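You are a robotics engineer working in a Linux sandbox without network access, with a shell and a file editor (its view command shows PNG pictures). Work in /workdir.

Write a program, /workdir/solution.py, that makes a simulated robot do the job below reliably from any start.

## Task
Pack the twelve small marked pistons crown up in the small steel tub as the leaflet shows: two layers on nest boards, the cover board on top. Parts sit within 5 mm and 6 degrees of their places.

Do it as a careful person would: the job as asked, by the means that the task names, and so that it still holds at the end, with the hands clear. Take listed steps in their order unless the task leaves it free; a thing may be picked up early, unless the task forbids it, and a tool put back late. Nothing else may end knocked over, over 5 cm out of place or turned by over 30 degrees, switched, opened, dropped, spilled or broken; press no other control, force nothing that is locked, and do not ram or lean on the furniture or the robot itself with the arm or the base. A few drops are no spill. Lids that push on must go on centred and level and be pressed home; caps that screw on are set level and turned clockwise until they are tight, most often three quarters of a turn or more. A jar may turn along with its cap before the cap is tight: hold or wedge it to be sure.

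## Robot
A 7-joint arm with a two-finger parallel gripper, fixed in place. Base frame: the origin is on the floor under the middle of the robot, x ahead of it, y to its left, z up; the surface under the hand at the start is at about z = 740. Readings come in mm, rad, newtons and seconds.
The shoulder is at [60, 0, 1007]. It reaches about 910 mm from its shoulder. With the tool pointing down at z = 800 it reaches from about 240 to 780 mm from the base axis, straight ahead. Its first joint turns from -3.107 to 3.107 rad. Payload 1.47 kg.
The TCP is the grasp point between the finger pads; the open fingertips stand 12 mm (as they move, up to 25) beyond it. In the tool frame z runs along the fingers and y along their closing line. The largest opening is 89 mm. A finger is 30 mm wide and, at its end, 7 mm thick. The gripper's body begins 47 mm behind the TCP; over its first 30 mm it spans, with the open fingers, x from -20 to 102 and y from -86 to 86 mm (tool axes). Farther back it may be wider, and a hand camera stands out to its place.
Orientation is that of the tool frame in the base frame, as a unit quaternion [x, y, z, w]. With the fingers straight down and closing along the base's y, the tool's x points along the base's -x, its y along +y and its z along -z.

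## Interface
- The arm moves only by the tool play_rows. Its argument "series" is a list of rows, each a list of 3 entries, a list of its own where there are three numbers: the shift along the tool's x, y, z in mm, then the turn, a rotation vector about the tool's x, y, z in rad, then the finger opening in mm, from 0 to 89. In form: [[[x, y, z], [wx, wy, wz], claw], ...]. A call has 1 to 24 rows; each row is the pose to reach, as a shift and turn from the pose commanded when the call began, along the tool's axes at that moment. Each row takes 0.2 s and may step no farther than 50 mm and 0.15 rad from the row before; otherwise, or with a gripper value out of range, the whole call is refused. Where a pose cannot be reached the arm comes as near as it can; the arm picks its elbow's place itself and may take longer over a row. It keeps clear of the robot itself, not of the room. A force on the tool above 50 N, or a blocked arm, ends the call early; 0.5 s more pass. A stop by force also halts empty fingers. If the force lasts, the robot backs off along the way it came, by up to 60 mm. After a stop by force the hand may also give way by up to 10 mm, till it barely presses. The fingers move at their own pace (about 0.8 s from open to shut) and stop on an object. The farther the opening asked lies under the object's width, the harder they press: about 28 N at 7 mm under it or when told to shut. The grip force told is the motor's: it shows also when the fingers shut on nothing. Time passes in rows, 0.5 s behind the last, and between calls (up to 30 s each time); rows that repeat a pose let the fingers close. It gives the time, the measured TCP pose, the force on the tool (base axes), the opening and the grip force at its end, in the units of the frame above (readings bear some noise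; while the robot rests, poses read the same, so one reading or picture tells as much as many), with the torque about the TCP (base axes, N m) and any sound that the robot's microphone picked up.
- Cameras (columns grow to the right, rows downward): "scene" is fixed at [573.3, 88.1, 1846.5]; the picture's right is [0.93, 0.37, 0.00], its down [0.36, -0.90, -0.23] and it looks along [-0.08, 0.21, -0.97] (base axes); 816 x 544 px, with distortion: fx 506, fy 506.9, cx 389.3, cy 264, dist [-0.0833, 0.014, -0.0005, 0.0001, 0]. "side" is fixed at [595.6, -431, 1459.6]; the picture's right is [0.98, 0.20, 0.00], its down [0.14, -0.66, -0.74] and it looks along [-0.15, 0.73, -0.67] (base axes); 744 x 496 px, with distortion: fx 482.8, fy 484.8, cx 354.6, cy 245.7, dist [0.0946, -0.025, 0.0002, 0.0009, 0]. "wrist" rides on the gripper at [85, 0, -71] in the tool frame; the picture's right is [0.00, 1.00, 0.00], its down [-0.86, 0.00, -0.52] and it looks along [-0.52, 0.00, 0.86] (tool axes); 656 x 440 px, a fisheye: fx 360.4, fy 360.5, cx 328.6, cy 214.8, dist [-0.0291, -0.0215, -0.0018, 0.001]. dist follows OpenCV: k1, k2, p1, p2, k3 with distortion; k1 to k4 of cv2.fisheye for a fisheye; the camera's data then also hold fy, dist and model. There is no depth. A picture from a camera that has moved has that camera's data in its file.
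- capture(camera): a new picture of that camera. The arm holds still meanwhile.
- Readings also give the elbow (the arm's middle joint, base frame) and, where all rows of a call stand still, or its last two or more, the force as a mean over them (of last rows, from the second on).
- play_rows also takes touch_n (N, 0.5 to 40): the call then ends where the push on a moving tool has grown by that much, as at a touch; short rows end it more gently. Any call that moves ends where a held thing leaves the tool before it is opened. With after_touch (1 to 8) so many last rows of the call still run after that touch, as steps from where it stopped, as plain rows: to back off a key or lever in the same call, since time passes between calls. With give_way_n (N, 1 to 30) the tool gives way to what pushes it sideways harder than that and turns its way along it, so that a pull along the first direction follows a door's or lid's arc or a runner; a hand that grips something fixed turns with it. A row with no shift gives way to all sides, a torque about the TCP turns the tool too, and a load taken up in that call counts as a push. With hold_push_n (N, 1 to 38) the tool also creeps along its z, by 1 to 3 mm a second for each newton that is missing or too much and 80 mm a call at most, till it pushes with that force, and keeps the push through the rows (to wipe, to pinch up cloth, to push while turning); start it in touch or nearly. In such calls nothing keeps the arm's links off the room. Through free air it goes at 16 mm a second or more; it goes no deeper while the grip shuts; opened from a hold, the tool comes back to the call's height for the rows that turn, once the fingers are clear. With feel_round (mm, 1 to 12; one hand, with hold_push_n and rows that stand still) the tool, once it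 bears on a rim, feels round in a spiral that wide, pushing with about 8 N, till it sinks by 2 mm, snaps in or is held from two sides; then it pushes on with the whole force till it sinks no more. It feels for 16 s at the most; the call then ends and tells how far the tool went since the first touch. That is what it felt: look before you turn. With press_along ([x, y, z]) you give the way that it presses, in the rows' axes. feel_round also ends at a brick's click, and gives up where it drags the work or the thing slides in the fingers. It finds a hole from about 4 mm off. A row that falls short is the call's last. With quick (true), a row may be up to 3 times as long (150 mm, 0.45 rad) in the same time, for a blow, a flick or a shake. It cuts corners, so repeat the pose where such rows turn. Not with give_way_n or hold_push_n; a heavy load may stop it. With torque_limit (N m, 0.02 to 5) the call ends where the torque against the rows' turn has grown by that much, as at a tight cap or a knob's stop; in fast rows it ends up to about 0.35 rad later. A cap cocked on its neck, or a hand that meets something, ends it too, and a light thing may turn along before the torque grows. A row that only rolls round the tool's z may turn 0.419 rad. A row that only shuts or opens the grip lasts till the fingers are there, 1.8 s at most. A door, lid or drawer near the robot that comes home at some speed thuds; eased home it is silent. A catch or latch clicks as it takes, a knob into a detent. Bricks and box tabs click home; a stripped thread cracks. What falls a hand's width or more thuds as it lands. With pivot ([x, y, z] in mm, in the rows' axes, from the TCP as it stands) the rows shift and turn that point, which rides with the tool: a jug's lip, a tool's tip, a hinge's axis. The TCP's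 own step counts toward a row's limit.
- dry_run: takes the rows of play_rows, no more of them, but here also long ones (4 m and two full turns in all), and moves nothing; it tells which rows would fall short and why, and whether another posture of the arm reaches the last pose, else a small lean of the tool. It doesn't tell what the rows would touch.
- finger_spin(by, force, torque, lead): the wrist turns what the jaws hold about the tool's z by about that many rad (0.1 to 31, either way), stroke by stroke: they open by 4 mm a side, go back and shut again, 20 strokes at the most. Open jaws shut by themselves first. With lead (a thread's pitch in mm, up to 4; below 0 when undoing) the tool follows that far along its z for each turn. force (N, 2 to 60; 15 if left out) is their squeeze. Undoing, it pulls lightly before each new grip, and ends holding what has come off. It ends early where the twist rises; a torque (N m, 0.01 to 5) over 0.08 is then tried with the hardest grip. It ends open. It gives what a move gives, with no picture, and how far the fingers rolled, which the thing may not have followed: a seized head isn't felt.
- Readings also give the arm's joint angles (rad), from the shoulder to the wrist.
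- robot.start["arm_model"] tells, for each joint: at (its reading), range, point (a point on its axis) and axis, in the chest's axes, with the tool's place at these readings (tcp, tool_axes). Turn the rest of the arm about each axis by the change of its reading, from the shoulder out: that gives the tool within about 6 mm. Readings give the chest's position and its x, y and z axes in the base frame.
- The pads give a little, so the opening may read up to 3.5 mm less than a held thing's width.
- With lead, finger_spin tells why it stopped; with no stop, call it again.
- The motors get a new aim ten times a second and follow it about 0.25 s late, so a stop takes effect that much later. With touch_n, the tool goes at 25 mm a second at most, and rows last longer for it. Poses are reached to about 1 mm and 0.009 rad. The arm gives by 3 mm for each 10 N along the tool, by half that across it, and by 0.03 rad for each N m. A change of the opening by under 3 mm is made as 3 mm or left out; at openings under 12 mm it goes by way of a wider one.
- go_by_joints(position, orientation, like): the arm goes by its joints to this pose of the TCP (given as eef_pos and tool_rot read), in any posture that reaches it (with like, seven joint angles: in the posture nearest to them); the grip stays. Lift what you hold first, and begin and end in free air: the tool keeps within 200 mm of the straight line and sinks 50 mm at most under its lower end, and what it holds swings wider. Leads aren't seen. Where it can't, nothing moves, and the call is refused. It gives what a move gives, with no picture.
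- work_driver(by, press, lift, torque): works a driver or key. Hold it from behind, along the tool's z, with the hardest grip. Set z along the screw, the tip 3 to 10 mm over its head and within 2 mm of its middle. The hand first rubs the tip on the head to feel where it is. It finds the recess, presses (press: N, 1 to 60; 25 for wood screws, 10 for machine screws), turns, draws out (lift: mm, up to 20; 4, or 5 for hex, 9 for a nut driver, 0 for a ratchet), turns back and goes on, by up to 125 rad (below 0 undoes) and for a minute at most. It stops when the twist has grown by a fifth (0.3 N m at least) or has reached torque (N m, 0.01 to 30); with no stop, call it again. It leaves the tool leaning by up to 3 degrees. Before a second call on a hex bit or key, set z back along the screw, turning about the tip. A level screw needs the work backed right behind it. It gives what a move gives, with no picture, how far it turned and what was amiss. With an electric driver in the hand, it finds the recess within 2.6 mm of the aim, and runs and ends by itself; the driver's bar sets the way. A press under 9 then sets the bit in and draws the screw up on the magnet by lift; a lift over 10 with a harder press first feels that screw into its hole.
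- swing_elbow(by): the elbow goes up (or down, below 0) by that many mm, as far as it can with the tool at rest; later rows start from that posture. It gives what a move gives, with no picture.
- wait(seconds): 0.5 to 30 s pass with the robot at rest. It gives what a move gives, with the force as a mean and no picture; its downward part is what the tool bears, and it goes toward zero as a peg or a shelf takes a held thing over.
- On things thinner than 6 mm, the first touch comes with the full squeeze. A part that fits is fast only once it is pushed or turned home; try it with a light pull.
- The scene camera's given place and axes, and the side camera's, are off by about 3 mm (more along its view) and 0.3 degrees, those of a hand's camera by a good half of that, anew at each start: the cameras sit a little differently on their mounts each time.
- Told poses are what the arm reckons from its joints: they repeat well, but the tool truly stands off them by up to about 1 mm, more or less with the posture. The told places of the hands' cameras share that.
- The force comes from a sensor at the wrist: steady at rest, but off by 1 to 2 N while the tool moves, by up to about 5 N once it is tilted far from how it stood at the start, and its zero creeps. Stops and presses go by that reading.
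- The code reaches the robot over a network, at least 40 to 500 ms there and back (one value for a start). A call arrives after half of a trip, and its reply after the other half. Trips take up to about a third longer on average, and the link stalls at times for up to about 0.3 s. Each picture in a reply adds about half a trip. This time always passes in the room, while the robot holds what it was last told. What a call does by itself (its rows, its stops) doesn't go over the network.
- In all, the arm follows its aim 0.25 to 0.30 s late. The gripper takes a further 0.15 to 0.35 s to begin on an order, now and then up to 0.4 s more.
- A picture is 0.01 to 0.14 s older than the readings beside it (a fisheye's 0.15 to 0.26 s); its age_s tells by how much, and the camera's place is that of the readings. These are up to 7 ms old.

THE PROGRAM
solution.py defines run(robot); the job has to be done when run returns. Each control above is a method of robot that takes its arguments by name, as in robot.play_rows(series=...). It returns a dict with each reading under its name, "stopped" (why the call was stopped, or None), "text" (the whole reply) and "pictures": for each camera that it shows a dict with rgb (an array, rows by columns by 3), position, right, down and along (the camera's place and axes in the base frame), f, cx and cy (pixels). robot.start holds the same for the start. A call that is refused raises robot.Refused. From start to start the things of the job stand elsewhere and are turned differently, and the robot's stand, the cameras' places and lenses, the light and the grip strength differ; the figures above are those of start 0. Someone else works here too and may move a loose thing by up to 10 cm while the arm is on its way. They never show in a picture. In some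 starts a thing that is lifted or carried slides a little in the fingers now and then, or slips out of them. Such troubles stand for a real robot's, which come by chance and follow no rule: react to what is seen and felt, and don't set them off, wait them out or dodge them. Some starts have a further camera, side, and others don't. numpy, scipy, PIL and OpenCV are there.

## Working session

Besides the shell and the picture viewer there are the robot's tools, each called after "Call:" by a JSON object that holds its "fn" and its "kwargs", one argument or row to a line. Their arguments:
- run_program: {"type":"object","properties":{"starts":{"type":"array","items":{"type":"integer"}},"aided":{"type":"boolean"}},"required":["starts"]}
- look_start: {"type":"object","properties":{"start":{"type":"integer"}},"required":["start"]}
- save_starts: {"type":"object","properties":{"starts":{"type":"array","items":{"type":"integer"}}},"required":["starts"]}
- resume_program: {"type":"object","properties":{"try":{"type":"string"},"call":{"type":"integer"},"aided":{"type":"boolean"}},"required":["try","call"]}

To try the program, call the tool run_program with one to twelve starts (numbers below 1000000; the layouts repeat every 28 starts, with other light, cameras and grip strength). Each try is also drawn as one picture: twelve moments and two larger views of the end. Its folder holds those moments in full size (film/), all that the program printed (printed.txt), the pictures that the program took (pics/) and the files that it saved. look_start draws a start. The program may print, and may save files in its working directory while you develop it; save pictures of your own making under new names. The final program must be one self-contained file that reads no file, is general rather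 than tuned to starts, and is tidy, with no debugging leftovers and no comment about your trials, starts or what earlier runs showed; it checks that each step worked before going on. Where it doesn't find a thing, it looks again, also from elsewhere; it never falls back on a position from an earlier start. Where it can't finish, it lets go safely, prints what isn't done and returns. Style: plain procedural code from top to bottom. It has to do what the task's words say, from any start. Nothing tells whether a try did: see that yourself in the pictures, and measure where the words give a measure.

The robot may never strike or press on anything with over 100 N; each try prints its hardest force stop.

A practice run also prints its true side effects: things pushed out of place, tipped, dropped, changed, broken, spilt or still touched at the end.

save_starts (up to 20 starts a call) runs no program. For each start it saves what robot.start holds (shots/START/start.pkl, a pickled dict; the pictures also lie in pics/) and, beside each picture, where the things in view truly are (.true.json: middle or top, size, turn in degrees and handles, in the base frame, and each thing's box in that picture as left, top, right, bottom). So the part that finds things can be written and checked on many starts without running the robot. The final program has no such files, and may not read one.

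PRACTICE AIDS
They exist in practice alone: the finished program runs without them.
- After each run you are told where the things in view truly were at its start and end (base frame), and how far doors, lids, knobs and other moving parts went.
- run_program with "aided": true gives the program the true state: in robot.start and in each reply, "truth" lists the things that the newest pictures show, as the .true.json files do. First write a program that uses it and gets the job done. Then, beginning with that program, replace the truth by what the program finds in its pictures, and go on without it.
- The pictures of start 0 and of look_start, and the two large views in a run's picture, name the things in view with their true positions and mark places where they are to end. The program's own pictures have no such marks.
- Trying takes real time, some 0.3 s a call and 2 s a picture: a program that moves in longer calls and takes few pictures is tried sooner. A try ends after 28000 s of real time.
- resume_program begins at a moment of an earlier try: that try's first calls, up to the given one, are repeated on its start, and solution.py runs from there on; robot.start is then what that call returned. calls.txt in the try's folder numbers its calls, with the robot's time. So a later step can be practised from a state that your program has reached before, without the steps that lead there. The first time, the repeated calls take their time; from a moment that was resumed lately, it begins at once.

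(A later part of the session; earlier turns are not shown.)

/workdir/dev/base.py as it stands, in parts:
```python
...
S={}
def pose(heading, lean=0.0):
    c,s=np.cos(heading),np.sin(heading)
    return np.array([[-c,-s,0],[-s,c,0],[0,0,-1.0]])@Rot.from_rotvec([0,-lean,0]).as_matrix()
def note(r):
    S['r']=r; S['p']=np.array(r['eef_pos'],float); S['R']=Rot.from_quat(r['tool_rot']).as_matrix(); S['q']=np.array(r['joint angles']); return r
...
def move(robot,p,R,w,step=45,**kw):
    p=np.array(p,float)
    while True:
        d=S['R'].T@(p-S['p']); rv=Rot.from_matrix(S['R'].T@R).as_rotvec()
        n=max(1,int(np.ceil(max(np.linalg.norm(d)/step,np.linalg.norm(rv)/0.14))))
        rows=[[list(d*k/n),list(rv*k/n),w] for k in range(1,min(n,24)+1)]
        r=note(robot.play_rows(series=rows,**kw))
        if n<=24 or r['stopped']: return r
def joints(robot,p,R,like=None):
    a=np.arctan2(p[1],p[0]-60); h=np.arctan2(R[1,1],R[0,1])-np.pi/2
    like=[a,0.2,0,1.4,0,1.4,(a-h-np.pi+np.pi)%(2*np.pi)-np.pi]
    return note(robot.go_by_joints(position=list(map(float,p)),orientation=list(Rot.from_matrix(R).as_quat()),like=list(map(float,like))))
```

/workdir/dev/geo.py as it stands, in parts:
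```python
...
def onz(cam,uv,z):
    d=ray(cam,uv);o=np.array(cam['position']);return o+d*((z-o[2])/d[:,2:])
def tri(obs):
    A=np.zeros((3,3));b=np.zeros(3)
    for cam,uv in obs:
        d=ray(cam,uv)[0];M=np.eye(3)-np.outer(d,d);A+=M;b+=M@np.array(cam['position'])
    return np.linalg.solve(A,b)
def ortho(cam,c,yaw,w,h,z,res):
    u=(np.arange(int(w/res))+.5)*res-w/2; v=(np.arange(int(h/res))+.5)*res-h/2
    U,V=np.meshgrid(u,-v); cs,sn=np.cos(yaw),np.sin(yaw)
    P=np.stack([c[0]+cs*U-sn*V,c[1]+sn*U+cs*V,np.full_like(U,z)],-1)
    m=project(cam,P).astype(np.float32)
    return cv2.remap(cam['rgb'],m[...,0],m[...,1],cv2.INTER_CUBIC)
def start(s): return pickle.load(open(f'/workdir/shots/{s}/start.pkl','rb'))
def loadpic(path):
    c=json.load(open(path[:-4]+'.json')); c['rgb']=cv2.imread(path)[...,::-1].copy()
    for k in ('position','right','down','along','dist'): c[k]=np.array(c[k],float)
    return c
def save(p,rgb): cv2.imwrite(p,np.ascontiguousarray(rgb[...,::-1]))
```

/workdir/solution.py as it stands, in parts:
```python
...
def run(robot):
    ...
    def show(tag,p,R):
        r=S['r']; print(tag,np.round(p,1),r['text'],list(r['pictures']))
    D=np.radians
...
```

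View /workdir/v/a.png

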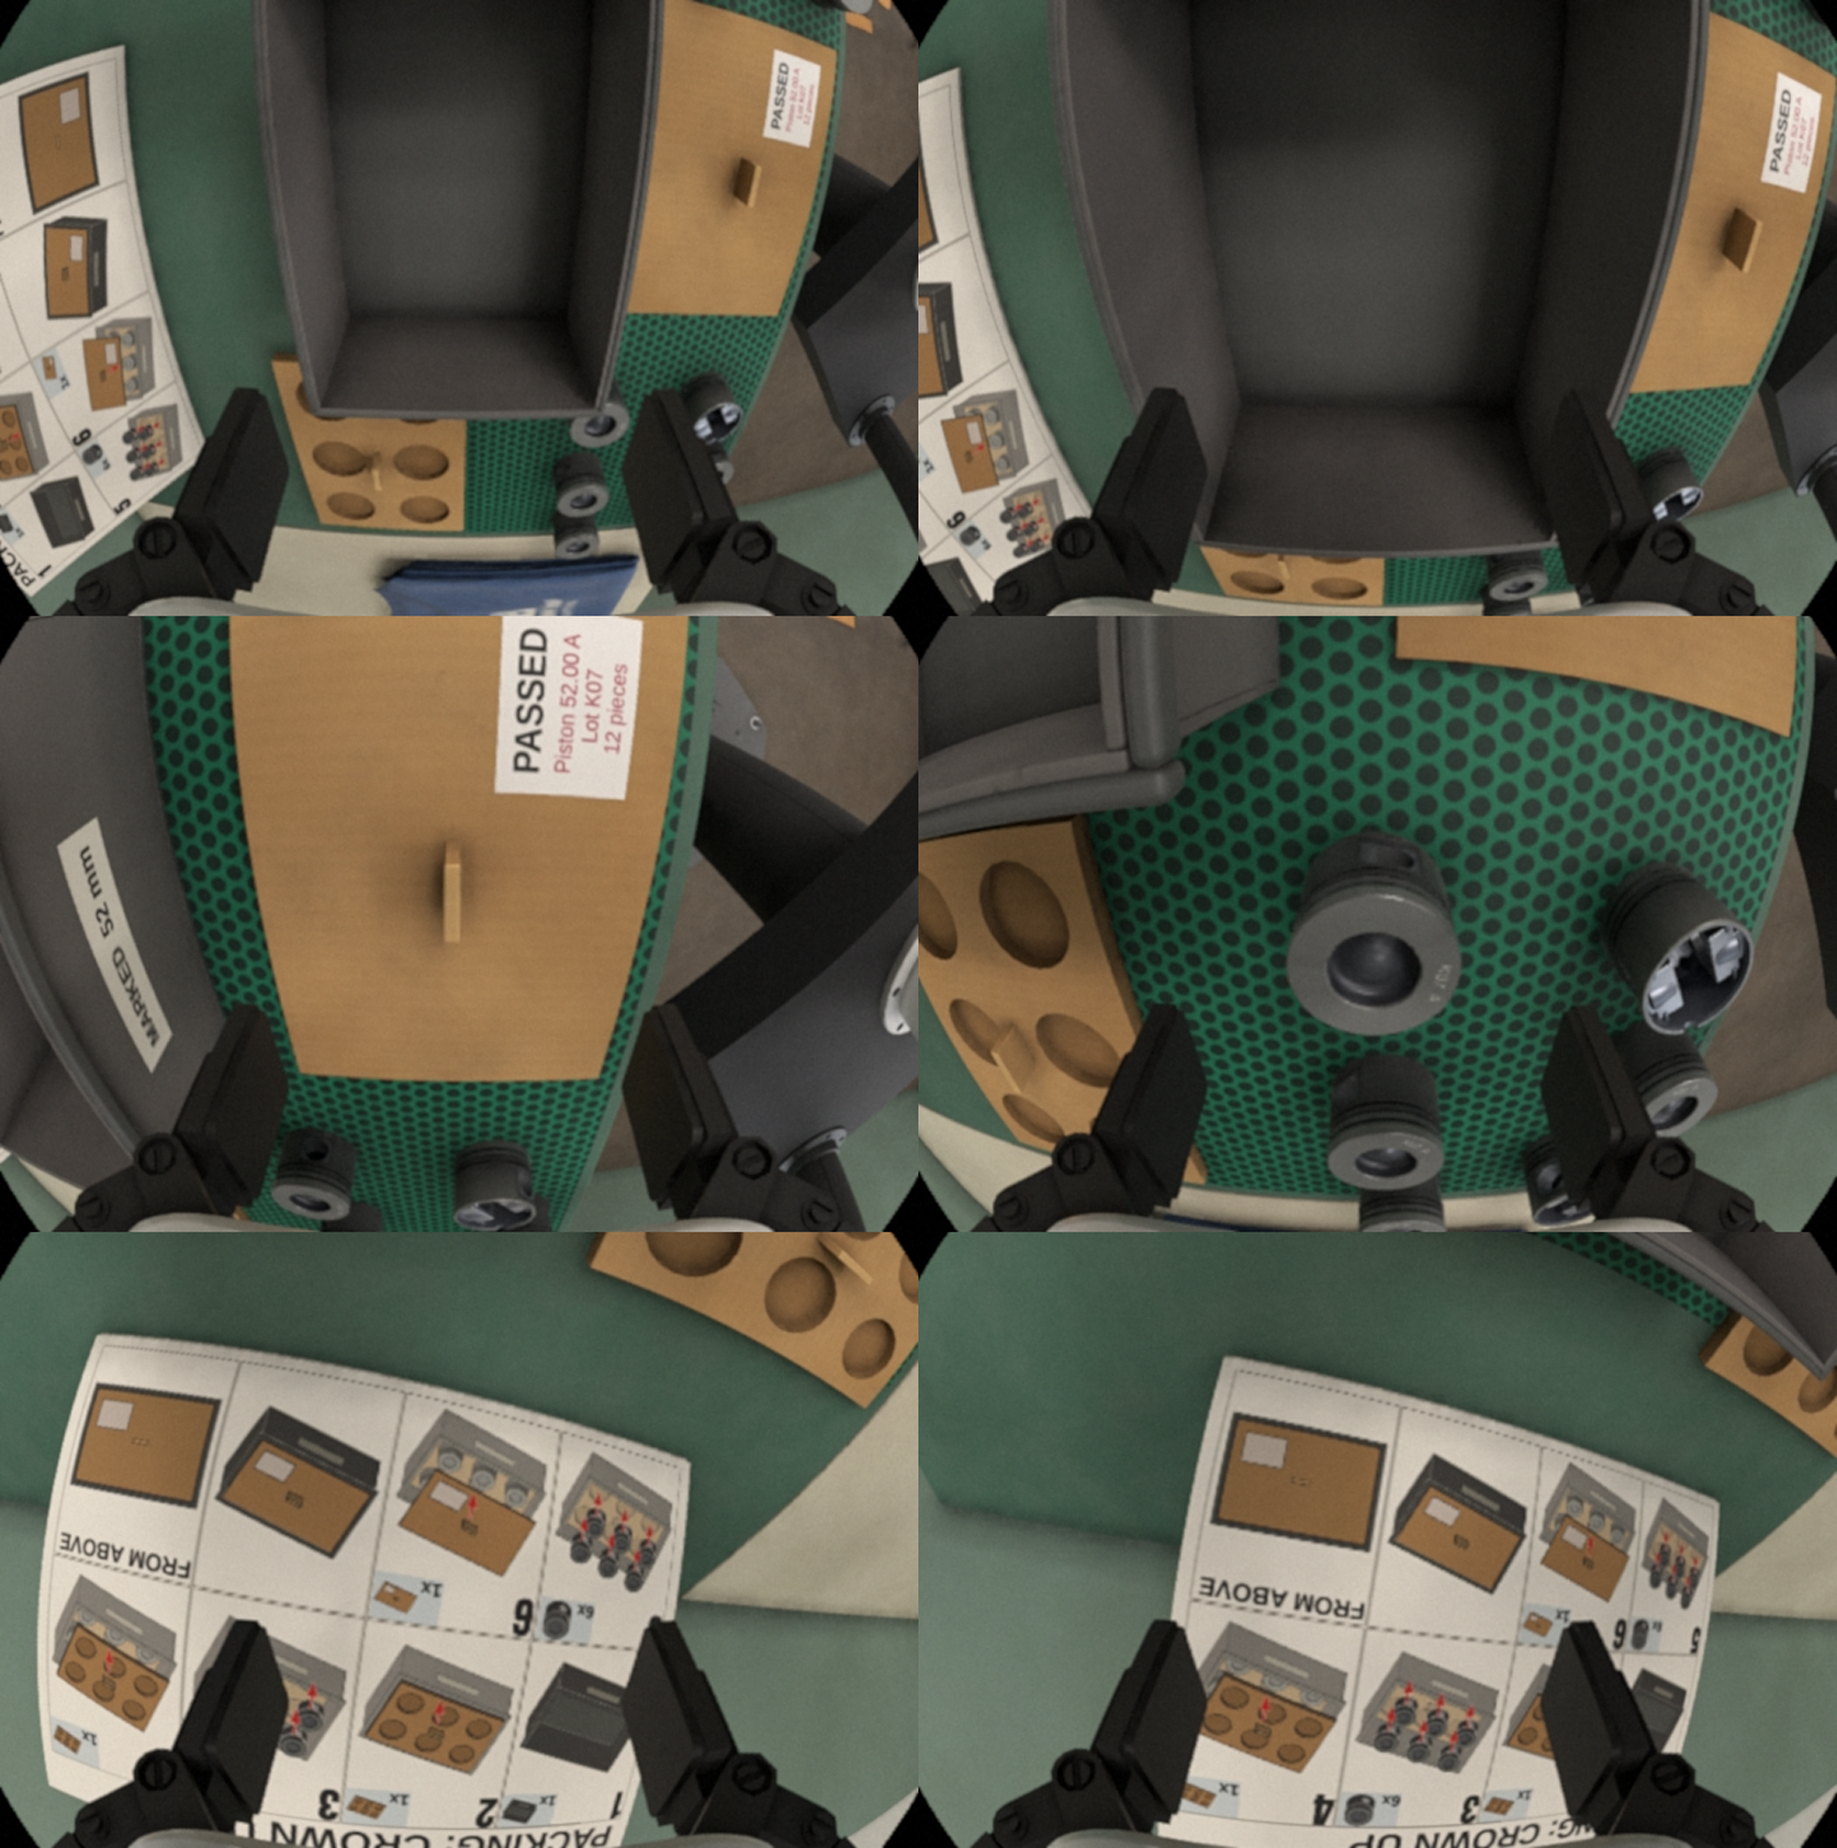

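```bash
cd /workdir; cat > dev/m1.py <<'E'
import sys; sys.path.insert(0,'dev')
from geo import *
R='runs/005_start20/pics/'
def grid(o,w,h,res,st=10):
    o=o.copy()
    for x in np.arange(-int(w/2/st)*st,w/2,st):
        X=int((x+w/2)/res); cv2.line(o,(X,0),(X,12),(255,255,0),1); 
        if x%20==0: cv2.putText(o,str(int(x)),(X-10,26),0,.4,(255,255,0),1)
    for y in np.arange(-int(h/2/st)*st,h/2,st):
        Y=int((h/2-y)/res); cv2.line(o,(0,Y),(12,Y),(255,255,0),1)
        if y%20==0: cv2.putText(o,str(int(y)),(14,Y+4),0,.4,(255,255,0),1)
    return o
g=lambda im:(255*(im/255.)**.6).astype(np.uint8)
D=np.radians
if __name__=='__main__':
    a=grid(g(ortho(loadpic(R+'004_wrist.png'),(506,357),D(-45),320,220,848,.4)),320,220,.4)
    b=grid(g(ortho(loadpic(R+'006_wrist.png'),(506,357),D(-45),320,220,848,.4)),320,220,.4)
    c=grid(g(ortho(loadpic(R+'009_wrist.png'),(356,206),D(-47),320,220,744,.4)),320,220,.4)
    d=grid(g(ortho(start(20)['pictures']['scene'],(734,170),D(-46),320,220,752,.4)),320,220,.4)
    save('v/a.png',np.vstack([np.hstack([a,b]),np.hstack([c,d])]))
E
python3 dev/m1.py
```

```text
(no output)
```

View /workdir/v/a.png

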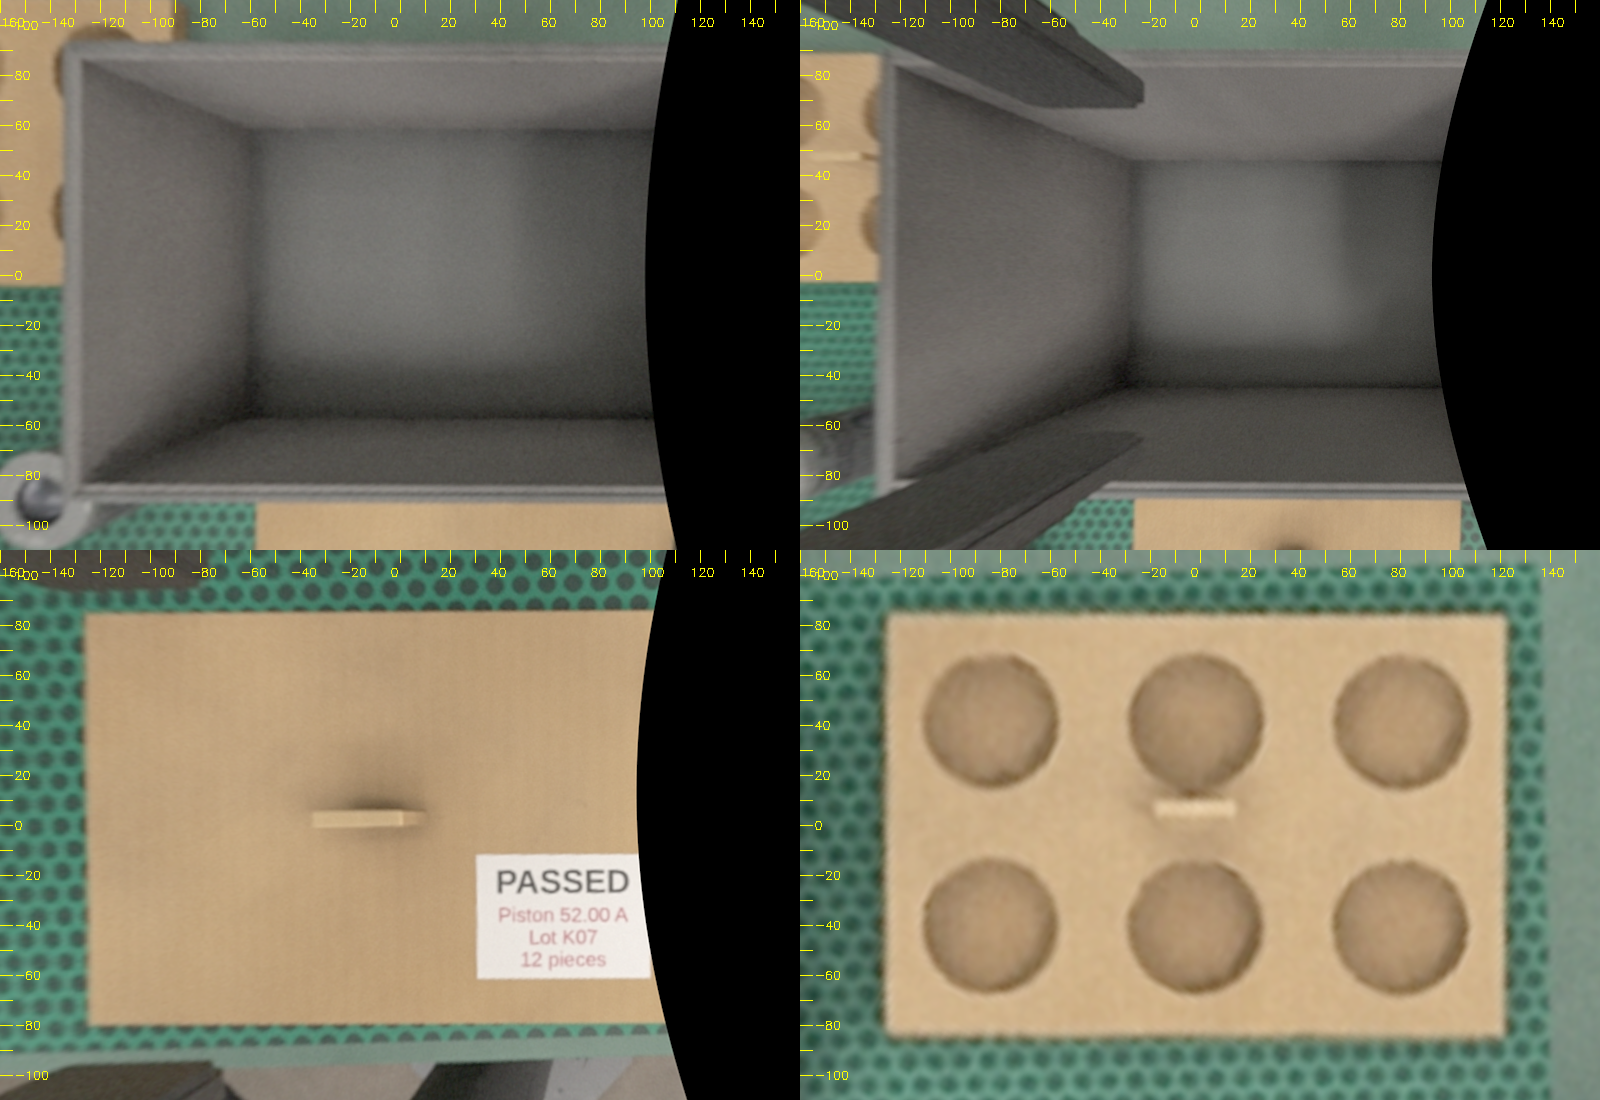

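```bash
cd /workdir; cat dev/base.py > solution.py; cat >> solution.py <<'E'
def run(robot):
    note(robot.start); S['m']=robot.start['arm_model']
    D=np.radians
    side=robot.start['pictures']['side']; print(side['position'],side['along'])
    def at(c,yaw,u,v):
        return np.array(c)+u*np.array([np.cos(D(yaw)),np.sin(D(yaw))])+v*np.array([-np.sin(D(yaw)),np.cos(D(yaw))])
    def touch(tag,xy,z0,z1,h,w):
        R=pose(D(h))
        move(robot,[*xy,z0],R,w); move(robot,[*xy,z0],R,w)
        r=move(robot,[*xy,z1],R,w,step=1.5,touch_n=2)
        r2=robot.wait(seconds=.5)
        print(tag,w,r['gripper_width'],r['eef_pos'],r['force'],r['stopped'],r2['eef_pos'],r2['force'])
        if tag=='table0': print(r['text'])
        note(r2)
        move(robot,[*xy,z0],R,w)
    joints(robot,[356,206,1000],pose(D(135)))
    xy=at((356,206),-47,0,-0)
    t=(560,150)
    move(robot,[*t,950],pose(D(135)),0)
    touch('table0',t,780,750,135,0)
    move(robot,[*t,900],pose(D(135)),0)
    t=at((356,206),-47,-70,0)
    touch('cover',t,785,750,135,0)
    for w in (5,30,50,60,70,89): touch('cover',t,785,740,135,w)
    move(robot,[*t,950],pose(D(135)),0)
    t=at((506,357),-45,0,0)
    move(robot,[*t,950],pose(D(135)),0)
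    t=at((506,357),-45,0,-89)
    move(robot,[*t,950],pose(D(45+90)),0)
    touch('rim',t,885,855,135,0)
    move(robot,[*t,950],pose(D(135)),0)
    t=at((506,357),-45,-30,0)
    move(robot,[*t,950],pose(D(135)),0)
    touch('floor',t,790,755,135,0)
    move(robot,[*t,950],pose(D(135)),0)
    t=at((355,616),-45,41,0)
    move(robot,[*t,930],pose(D(135)),0)
    touch('nesttop',t,795,755,135,0)
    t=at((355,616),-45,82,-41)
    touch('pocket',t,790,755,135,0)
    t=at((355,616),-45,0,0)
    move(robot,[*t,830],pose(D(135)),0)
    touch('tab',t,820,785,135,0)
    for z in (850,900,930):
        move(robot,[*t,z],pose(D(135)),89); move(robot,[*t,z],pose(D(135)),89); robot.wait(seconds=1); robot.capture(camera='wrist')
    joints(robot,[450,100,1050],pose(D(135)))
    c=side['position']+side['along']*480
    for k,(x,y) in enumerate(((-side['along'],None),(side['right'],None))):
        z=side['down']; y=np.cross(z,x); R=np.stack([x,y,z],1); R=Rot.from_matrix(R).as_matrix()
        try:
            note(robot.go_by_joints(position=list(c+z*60),orientation=list(Rot.from_matrix(R).as_quat())))
        except robot.Refused as e: print(e); continue
        for w in ((89,58,52,5) if k==0 else (52,)):
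            note(robot.play_rows(series=[[[0,0,0],[0,0,0],w]]*5)); robot.capture(camera='side'); robot.capture(camera='wrist'); print(w,S['r']['gripper_width'],S['r']['eef_pos'],S['r']['tool_rot'])
E
```

```text
(no output)
```

Call:
{"fn": "run_program", "kwargs": {
  "starts": [20]
}}

```text
start 20: the program ran to its end; ended at 136 s after 91 calls; force stops 0; side effects: none; picture: runs/006_start20/film.png
truly, at the start (base frame, mm): small steel tub middle [506.0, 357.0, 794.0], turned -45.0 degrees; nest board middle [355.0, 616.0, 758.0], turned -45.0 degrees; small marked piston middle [123.0, 550.0, 763.0], turned 146.0 degrees; small marked piston middle [196.0, 492.0, 763.0], turned 95.0 degrees; small marked piston middle [276.0, 419.0, 763.0], turned 33.0 degrees; small marked piston middle [64.0, 465.0, 763.0], turned 91.0 degrees; small marked piston middle [109.0, 383.0, 763.0], turned 143.0 degrees; small marked piston middle [187.0, 342.0, 763.0], turned 170.0 degrees; nest board middle [734.0, 170.0, 758.0], turned -46.0 degrees; small marked piston middle [505.0, 99.0, 763.0], turned 36.0 degrees; small marked piston middle [599.0, 54.0, 763.0], turned 75.0 degrees; small marked piston middle [666.0, -35.0, 763.0], turned 141.0 degrees; small marked piston middle [437.0, 32.0, 763.0], turned 61.0 degrees; small marked piston middle [526.0, -21.0, 763.0], turned -137.0 degrees; small marked piston middle [606.0, -89.0, 763.0], turned -130.0 degrees; cover board middle [356.0, 206.0, 754.0], turned -47.0 degrees
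truly, at the end (base frame, mm): small steel tub middle [506.0, 357.0, 794.0], turned -45.0 degrees; nest board middle [355.0, 616.0, 758.0], turned -45.0 degrees; small marked piston middle [123.0, 550.0, 763.0], turned 146.0 degrees; small marked piston middle [196.0, 492.0, 763.0], turned 95.0 degrees; small marked piston middle [276.0, 419.0, 763.0], turned 33.0 degrees; small marked piston middle [64.0, 465.0, 763.0], turned 91.0 degrees; small marked piston middle [109.0, 383.0, 763.0], turned 143.0 degrees; small marked piston middle [187.0, 342.0, 763.0], turned 170.0 degrees; nest board middle [734.0, 170.0, 758.0], turned -46.0 degrees; small marked piston middle [505.0, 99.0, 763.0], turned 36.0 degrees; small marked piston middle [599.0, 54.0, 763.0], turned 75.0 degrees; small marked piston middle [666.0, -35.0, 763.0], turned 141.0 degrees; small marked piston middle [437.0, 32.0, 763.0], turned 61.0 degrees; small marked piston middle [526.0, -21.0, 763.0], turned -137.0 degrees; small marked piston middle [606.0, -89.0, 763.0], turned -130.0 degrees; cover board middle [358.0, 208.0, 754.0], turned -47.0 degrees
.6, 768.8] [0.1, 0.1, 0.2]
cover 30 30.1 [308.4, 258.0, 768.8] [-0.1, 0.0, 0.8] stopped in row 13: the force on the tool changed by as much as was asked; the commanded pose now lies on the row's line, as far along as the tool got [308.3, 257.8, 768.8] [0.0, 0.3, 0.5]
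cover 50 50.0 [308.5, 257.8, 766.7] [0.1, 0.2, 0.5] stopped in row 14: the force on the tool changed by as much as was asked; the commanded pose now lies on the row's line, as far along as the tool got [308.5, 257.6, 766.7] [0.0, 0.5, 0.5]
cover 60 59.9 [308.3, 257.6, 764.7] [-0.3, 0.2, 0.9] stopped in row 16: the force on the tool changed by as much as was asked; the commanded pose now lies on the row's line, as far along as the tool got [308.4, 257.5, 764.7] [-0.2, 0.4, 0.5]
cover 70 70.0 [307.9, 257.3, 762.7] [-0.1, 0.0, 0.9] stopped in row 17: the force on the tool changed by as much as was asked; the commanded pose now lies on the row's line, as far along as the tool got [307.9, 257.3, 762.7] [0.0, 0.1, 0.6]
cover 89 88.7 [308.0, 257.9, 756.1] [0.0, 0.1, 0.2] stopped in row 22: the force on the tool changed by as much as was asked; the commanded pose now lies on the row's line, as far along as the tool got [308.0, 257.8, 756.1] [0.1, 0.3, 0.3]
rim 0 0.0 [443.2, 293.8, 872.4] [-0.1, -0.2, 0.3] stopped in row 11: the force on the tool changed by as much as was asked; the commanded pose now lies on the row's line, as far along as the tool got [443.2, 294.0, 872.4] [0.1, -0.1, 0.0]
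floor 0 0.0 [484.8, 378.1, 768.3] [0.1, -0.1, 0.6] stopped in row 17: the force on the tool changed by as much as was asked; the commanded pose now lies on the row's line, as far along as the tool got [484.8, 378.1, 768.3] [0.0, -0.2, 0.4]
nesttop 0 0.0 [384.0, 587.5, 776.0] [0.1, 0.2, 0.4] stopped in row 16: the force on the tool changed by as much as was asked; the commanded pose now lies on the row's line, as far along as the tool got [384.0, 587.4, 776.0] [0.1, 0.0, 0.1]
pocket 0 0.0 [384.8, 529.2, 774.0] [0.0, -0.1, 0.8] stopped in row 14: the force on the tool changed by as much as was asked; the commanded pose now lies on the row's line, as far along as the tool got [384.9, 529.2, 773.9] [0.0, 0.1, 0.4]
tab 0 0.0 [354.7, 616.2, 800.2] [0.0, 0.0, 0.4] stopped in row 15: the force on the tool changed by as much as was asked; the commanded pose now lies on the row's line, as far along as the tool got [354.6, 616.3, 800.2] [0.0, 0.1, 0.0]
it found no way there; nothing moved
it found no way there; nothing moved
```

```bash
cd /workdir; head -22 runs/006_start20/printed.txt | cut -c1-260; ls runs/006_start20/pics
```

```text
[ 502.2 -749.1 1781.8] [-0.0774  0.7153 -0.6945]
table0 0 0.0 [560.4, 150.1, 765.9] [0.2, 0.2, 0.0] stopped in row 12: the force on the tool changed by as much as was asked; the commanded pose now lies on the row's line, as far along as the tool got [560.5, 150.2, 766.0] [0.3, 0.1, 0.0]
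time: 11.1
eef_pos: [560.4, 150.1, 765.9]
tool_rot: [0.924, -0.383, -0.002, -0.003]
force: [0.2, 0.2, 0.0]
moment: [-0.03, 0.03, 0.01]
gripper_width: 0.0
grasp_force: 21.7
joint angles: [-0.309, 0.583, 0.627, 2.009, -0.51, 0.707, 1.421]
elbow: [257.0, -30.9, 1227.8]
joints allow a turn about the tool's z of: [2.618, -4.887]
chest position: [-0.1, 0.0, 1007.0]
chest axes: [[1.0, 0.0, 0.0], [0.0, 1.0, 0.0], [0.0, 0.0, 1.0]]
stopped in row 12: the force on the tool changed by as much as was asked; the commanded pose now lies on the row's line, as far along as the tool got
cover 0 0.0 [308.2, 257.1, 768.2] [0.3, 0.2, 0.5] stopped in row 13: the force on the tool changed by as much as was asked; the commanded pose now lies on the row's line, as far along as the tool got [307.9, 257.0, 768.2] [0.0, 0.3, 0.5]
cover 5 0.0 [308.1, 257.6, 768.7] [0.1, 0.3, -0.1] stopped in row 13: the force on the tool changed by as much as was asked; the commanded pose now lies on the row's line, as far along as the tool got [308.1, 257.6, 768.8] [0.1, 0.1, 0.2]
cover 30 30.1 [308.4, 258.0, 768.8] [-0.1, 0.0, 0.8] stopped in row 13: the force on the tool changed by as much as was asked; the commanded pose now lies on the row's line, as far along as the tool got [308.3, 257.8, 768.8] [0.0, 0.3, 0.5]
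cover 50 50.0 [308.5, 257.8, 766.7] [0.1, 0.2, 0.5] stopped in row 14: the force on the tool changed by as much as was asked; the commanded pose now lies on the row's line, as far along as the tool got [308.5, 257.6, 766.7] [0.0, 0.5, 0.5]
cover 60 59.9 [308.3, 257.6, 764.7] [-0.3, 0.2, 0.9] stopped in row 16: the force on the tool changed by as much as was asked; the commanded pose now lies on the row's line, as far along as the tool got [308.4, 257.5, 764.7] [-0.2, 0.4, 0.5]
cover 70 70.0 [307.9, 257.3, 762.7] [-0.1, 0.0, 0.9] stopped in row 17: the force on the tool changed by as much as was asked; the commanded pose now lies on the row's line, as far along as the tool got [307.9, 257.3, 762.7] [0.0, 0.1, 0.6]
cover 89 88.7 [308.0, 257.9, 756.1] [0.0, 0.1, 0.2] stopped in row 22: the force on the tool changed by as much as was asked; the commanded pose now lies on the row's line, as far along as the tool got [308.0, 257.8, 756.1] [0.1, 0.3, 0.3]
000_scene.json
000_scene.png
000_side.json
000_side.png
000_wrist.json
000_wrist.png
099_wrist.json
099_wrist.png
103_wrist.json
103_wrist.png
108_wrist.json
108_wrist.png
```

View /workdir/runs/006_start20/film.png

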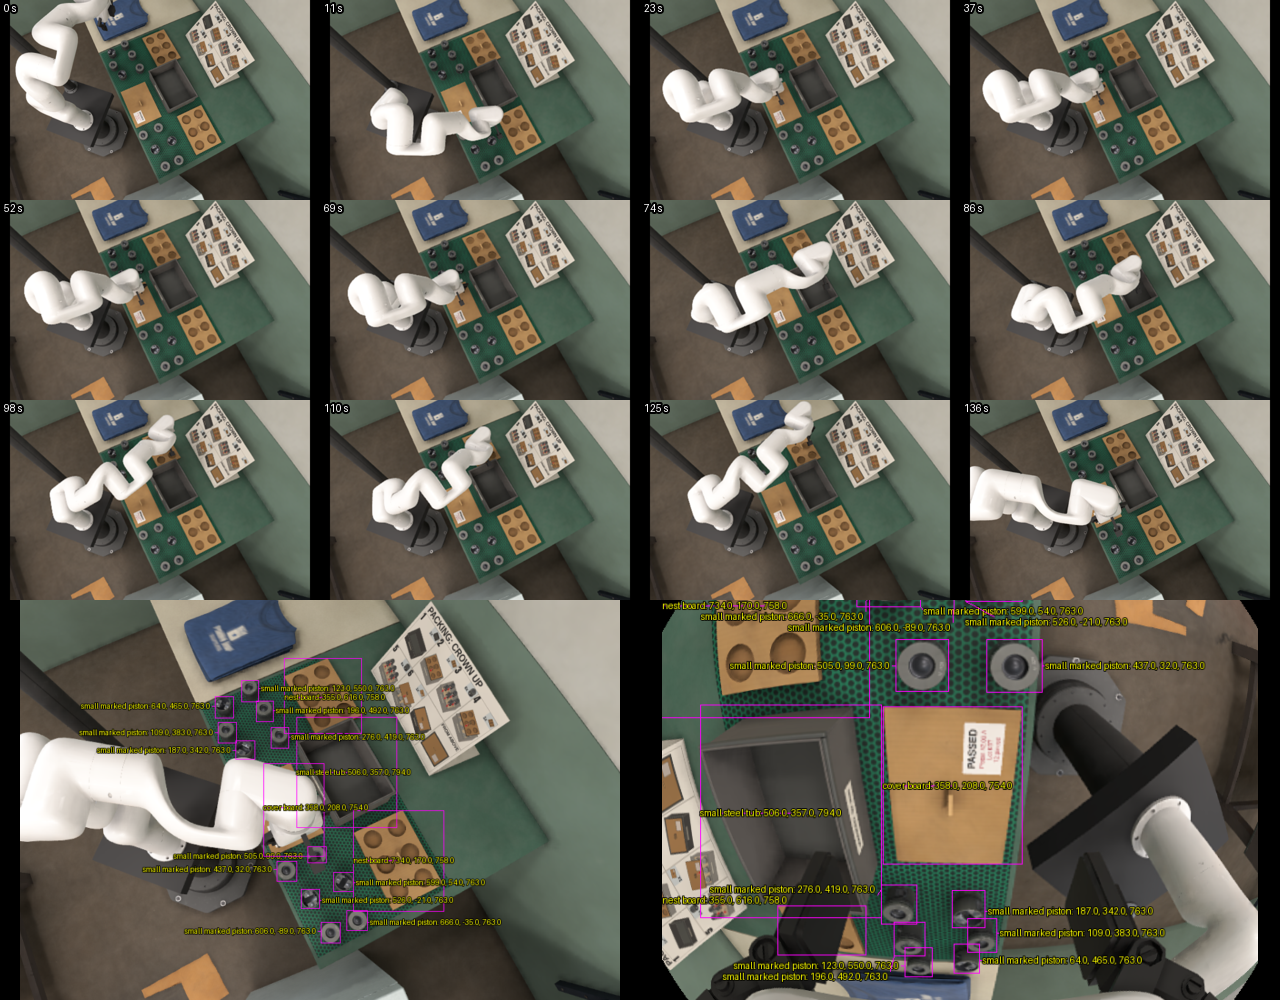

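```bash
cd /workdir; cat > dev/m2.py <<'E'
from m1 import *
R='runs/006_start20/pics/'
a=grid(g(ortho(loadpic(R+'099_wrist.png'),(355,616),D(-45),320,220,752,.4)),320,220,.4)
b=grid(g(ortho(loadpic(R+'108_wrist.png'),(355,616),D(-45),320,220,752,.4)),320,220,.4)
c=cv2.resize(loadpic(R+'099_wrist.png')['rgb'],(1600,1073),interpolation=cv2.INTER_CUBIC)
save('v/a.png',np.vstack([np.hstack([a,b]),c]))
E
python3 dev/m2.py
```

```text
(no output)
```

View /workdir/v/a.png

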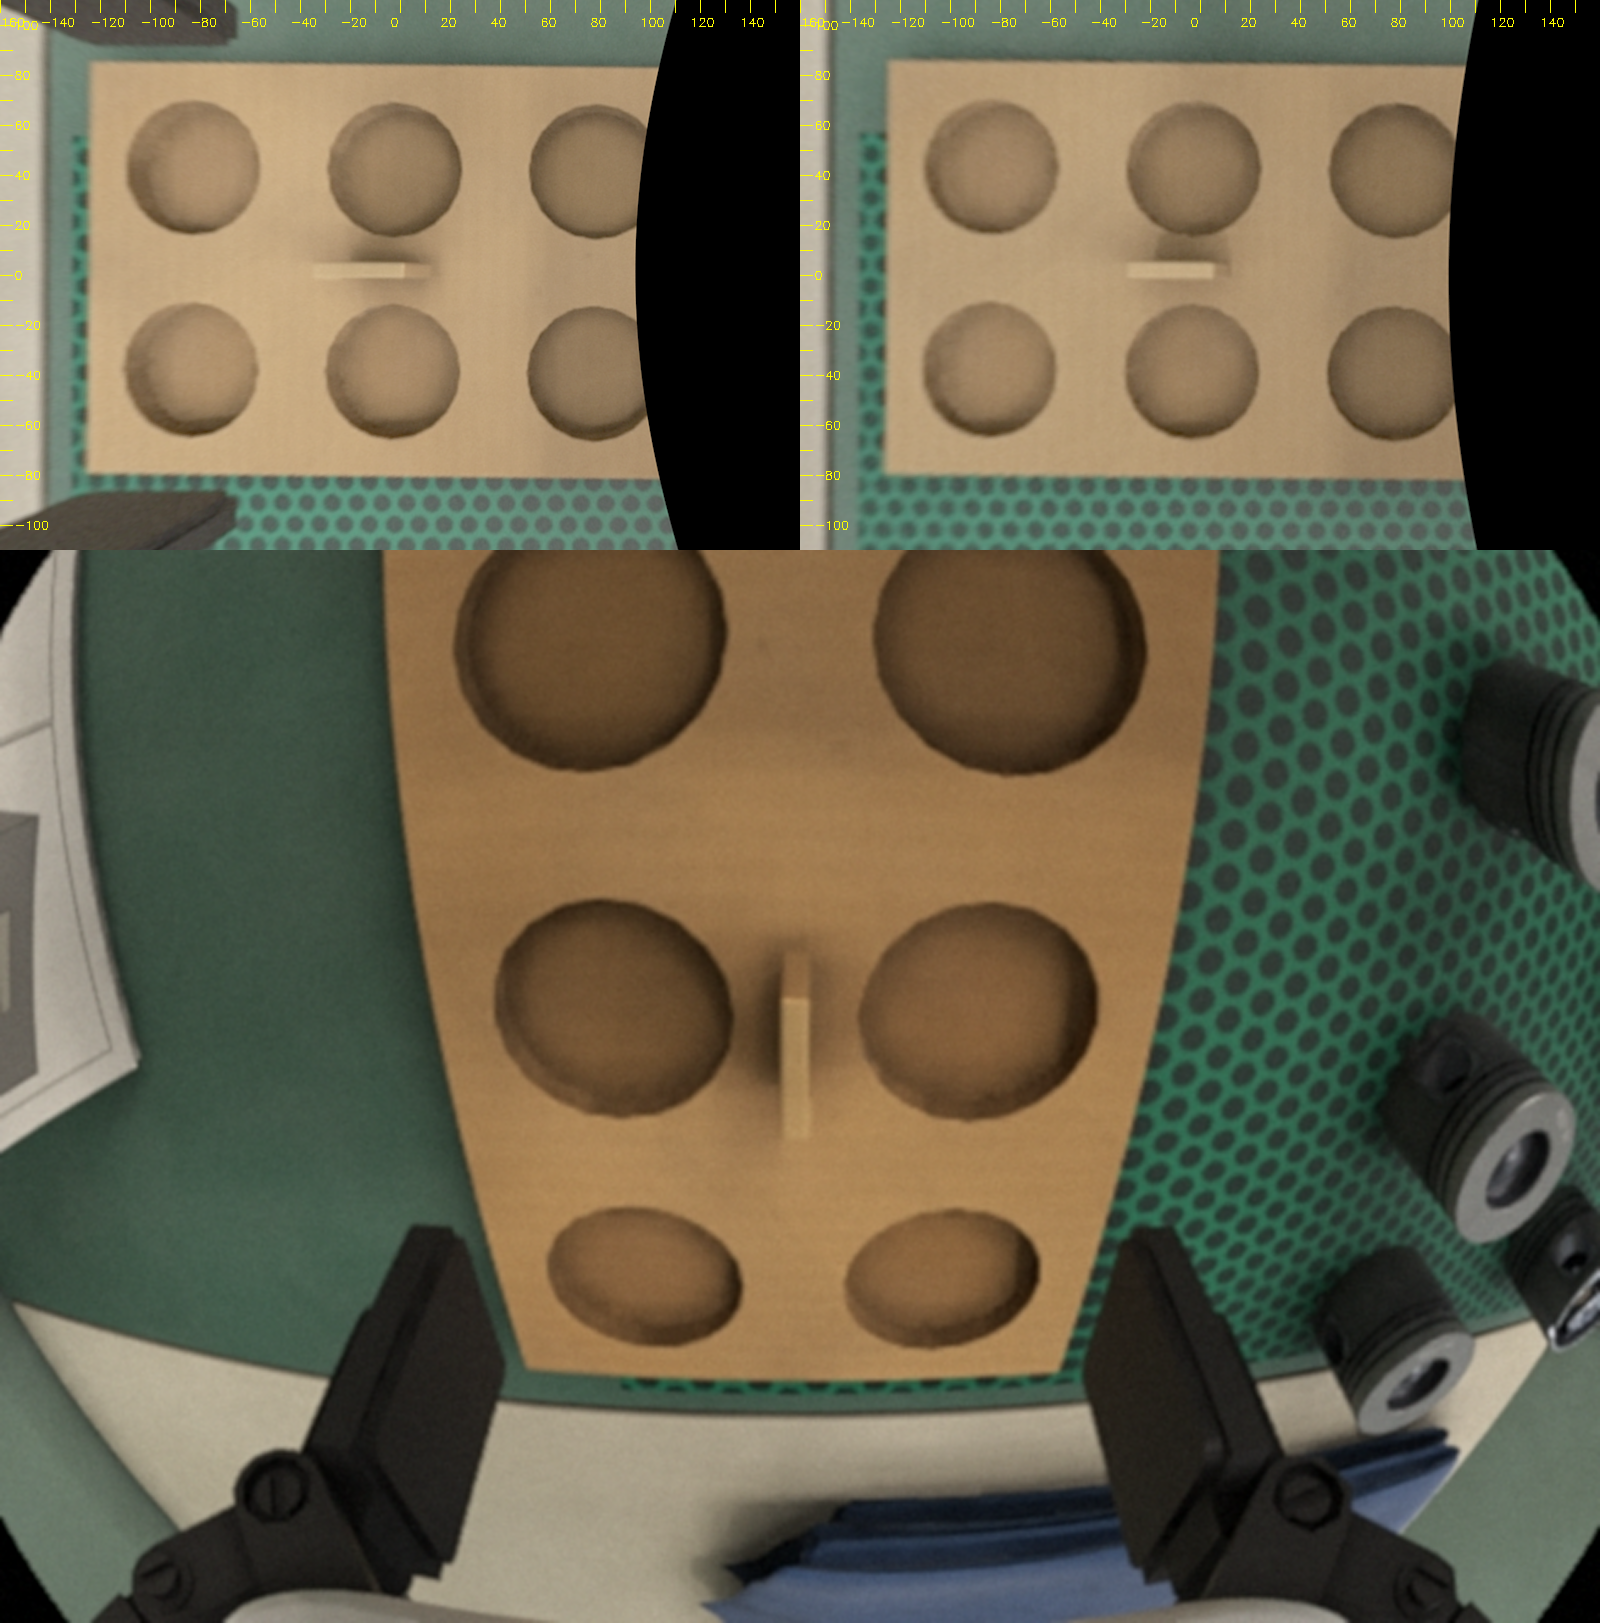

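```bash
cd /workdir; python3 -c "
import sys; sys.path.insert(0,'dev')
from geo import *
rows=[]
for s in (11,9):
    d=start(s)['pictures']; print(d['side']['position'])
    b=np.zeros((544,744,3),np.uint8); b[:496]=d['side']['rgb']
    rows.append(np.hstack([d['scene']['rgb'],b]))
save('v/a.png',np.vstack(rows))
"
```

```text
[ -67.4  705.4 1618.4]
[-296.8  652.2 1435.4]
```

View /workdir/v/a.png

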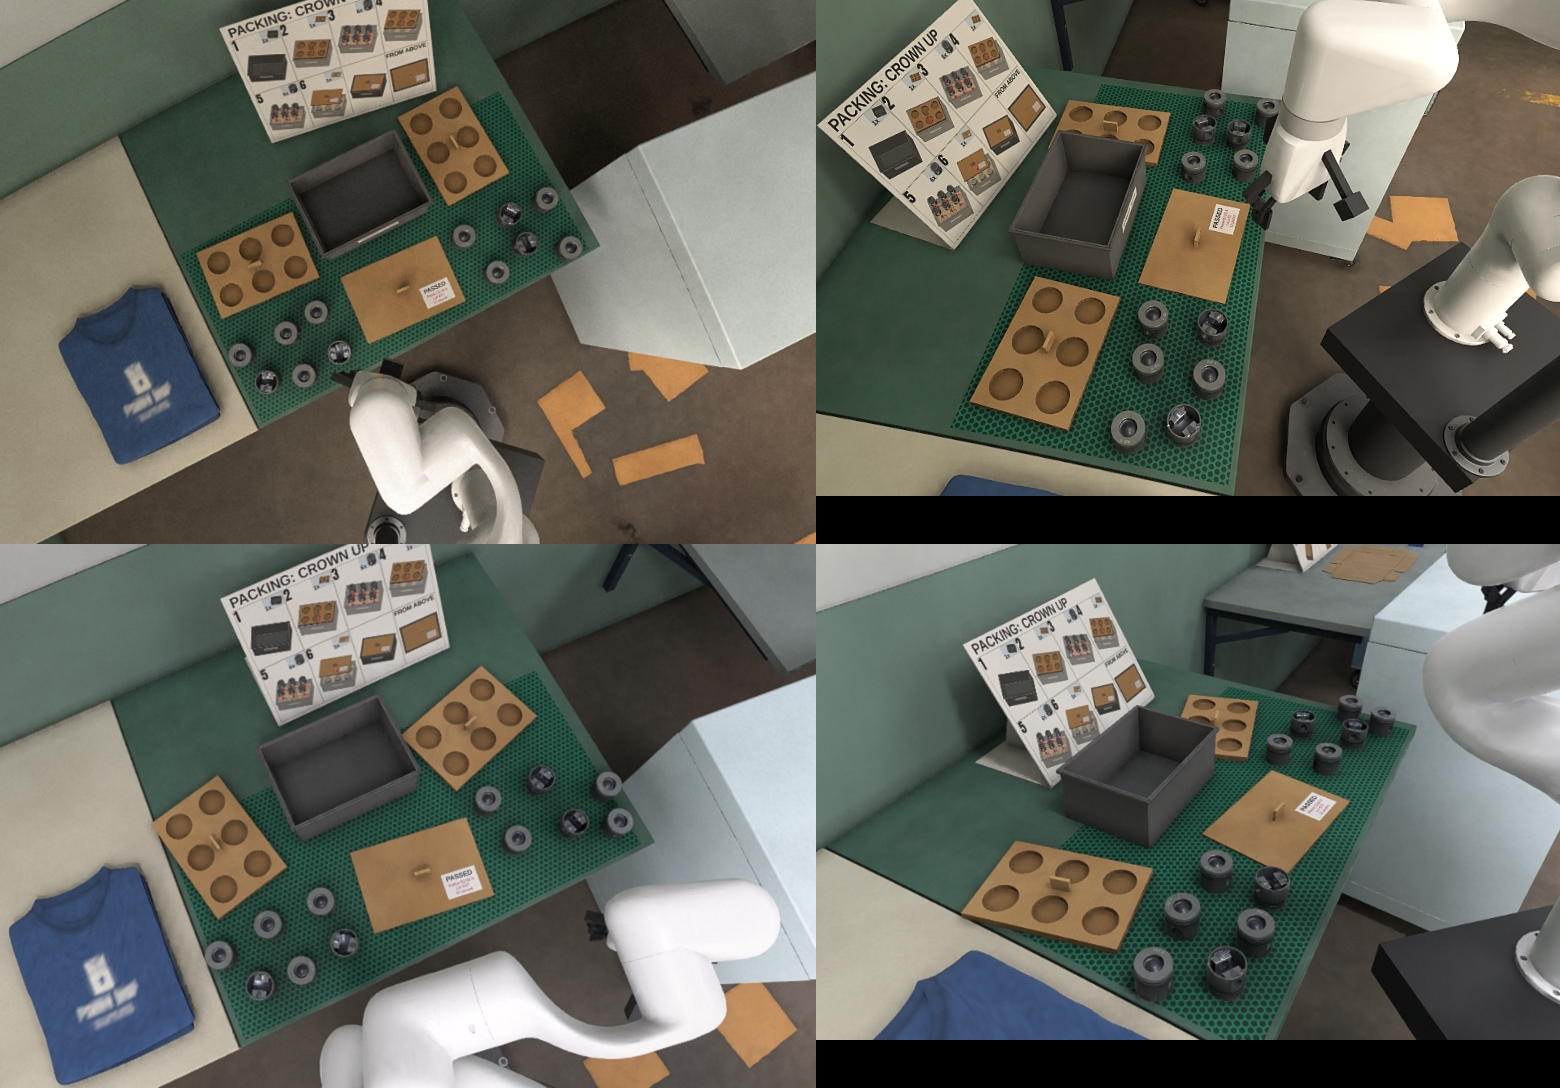

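```bash
cd /workdir; python3 -c "
import sys; sys.path.insert(0,'dev')
from geo import *
d=start(9)['pictures'];a,b=d['scene'],d['side']
print('cab top corner',tri([(a,(692,720-544)),(b,(1370-816,620-544))]))
print('table corner',tri([(a,(653,841-544)),(b,(1414-816,725-544))]))
print('leaflet bot',tri([(a,(280,724-544)),(b,(1053-816,786-544))]),tri([(a,(449,647-544)),(b,(1156-816,697-544))]))
print('leaflet top',tri([(a,(221,599-544)),(b,(963-816,645-544))]))
d=start(11)['pictures'];a,b=d['scene'],d['side']
print('cab', onz(a,[(640,146),(738,368)],880), onz(a,[(597,246)],740))
"
```

```text
cab top corner [ 879.2545051  -152.54292733  917.66160811]
table corner [ 692.94308428 -192.76767606  738.64729262]
leaflet bot [681.08954865 627.47696699 737.70559925] [983.12262434 339.49089786 740.86378919]
leaflet top [ 778.31925038  740.10358398 1000.99027624]
cab [[ 885.06905252 -100.69980796  880.        ]
 [ 486.00654207 -427.09786403  880.        ]] [[ 680.11017033 -115.28617494  740.        ]]
```

```bash
cd /workdir; cat dev/base.py > solution.py; cat >> solution.py <<'E'
def run(robot):
    note(robot.start); S['m']=robot.start['arm_model']
    D=np.radians
    C=np.array([506,357.]);Y=-45
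    def at(u,v,c=C,yaw=Y):
        return np.array(c)+u*np.array([np.cos(D(yaw)),np.sin(D(yaw))])+v*np.array([-np.sin(D(yaw)),np.cos(D(yaw))])
    def uv(p):
        d=np.array(p[:2])-C; return np.round([d@[np.cos(D(Y)),np.sin(D(Y))],d@[-np.sin(D(Y)),np.cos(D(Y))],p[2]],1)
    R=pose(D(135))
    joints(robot,[*at(0,0),1000],R)
    for w in (52,58):
        move(robot,[*at(0,0),950],R,w); move(robot,[*at(0,0),950],R,w); robot.wait(seconds=.5); robot.capture(camera='wrist')
    w=56
    for z in (790,797,803,809,815,821,827,835,845,860):
        move(robot,[*at(0,-10),z],R,w)
        r=move(robot,[*at(0,-60),z],R,w,step=2.2,touch_n=4)
        print('y',w,z,uv(r['eef_pos']),r['force'],bool(r['stopped']))
        move(robot,[*at(0,-10),z],R,w)
    for z in (785,795,805,815,830):
        move(robot,[*at(-70,0),z],R,30)
        r=move(robot,[*at(-118,0),z],R,30,step=2.2,touch_n=4)
        print('-x',z,uv(r['eef_pos']),r['force'],bool(r['stopped']))
        move(robot,[*at(-70,0),z],R,30)
    move(robot,[*at(0,0),850],R,30)
    for u in (30,41,55,70,85):
        move(robot,[*at(u,0),825],R,30)
        r=move(robot,[*at(u,0),776],R,30,step=2.2,touch_n=4)
        print('cam',u,uv(r['eef_pos']),r['force'],bool(r['stopped']))
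        move(robot,[*at(u,0),825],R,30)
    move(robot,[*at(0,0),930],R,0)
    for u,v in ((81,-40.5),(0,-40.5)):
        t=at(u,v,(355,616))
        move(robot,[*t,930],R,0);move(robot,[*t,790],R,0)
        r=move(robot,[*t,760],R,0,step=1.5,touch_n=6); print('pocket',r['eef_pos'],r['force'])
        move(robot,[*t,830],R,0)
    move(robot,[560,150,950],R,0);move(robot,[560,150,780],R,0)
    r=move(robot,[560,150,755],R,0,step=1.5,touch_n=6); print('table',r['eef_pos'],r['force'])
    move(robot,[560,150,950],R,56)
    joints(robot,[450,-100,1100],pose(D(135)))
    try:
        a=D(-90)
        move(robot,[450,-150,1250],pose(D(90),D(0)),56)
        move(robot,[450,-150,1250],pose(D(90),D(0)),56)
        robot.capture(camera='side');robot.capture(camera='scene')
    except robot.Refused as e: print(e)
E
```

```text
(no output)
```

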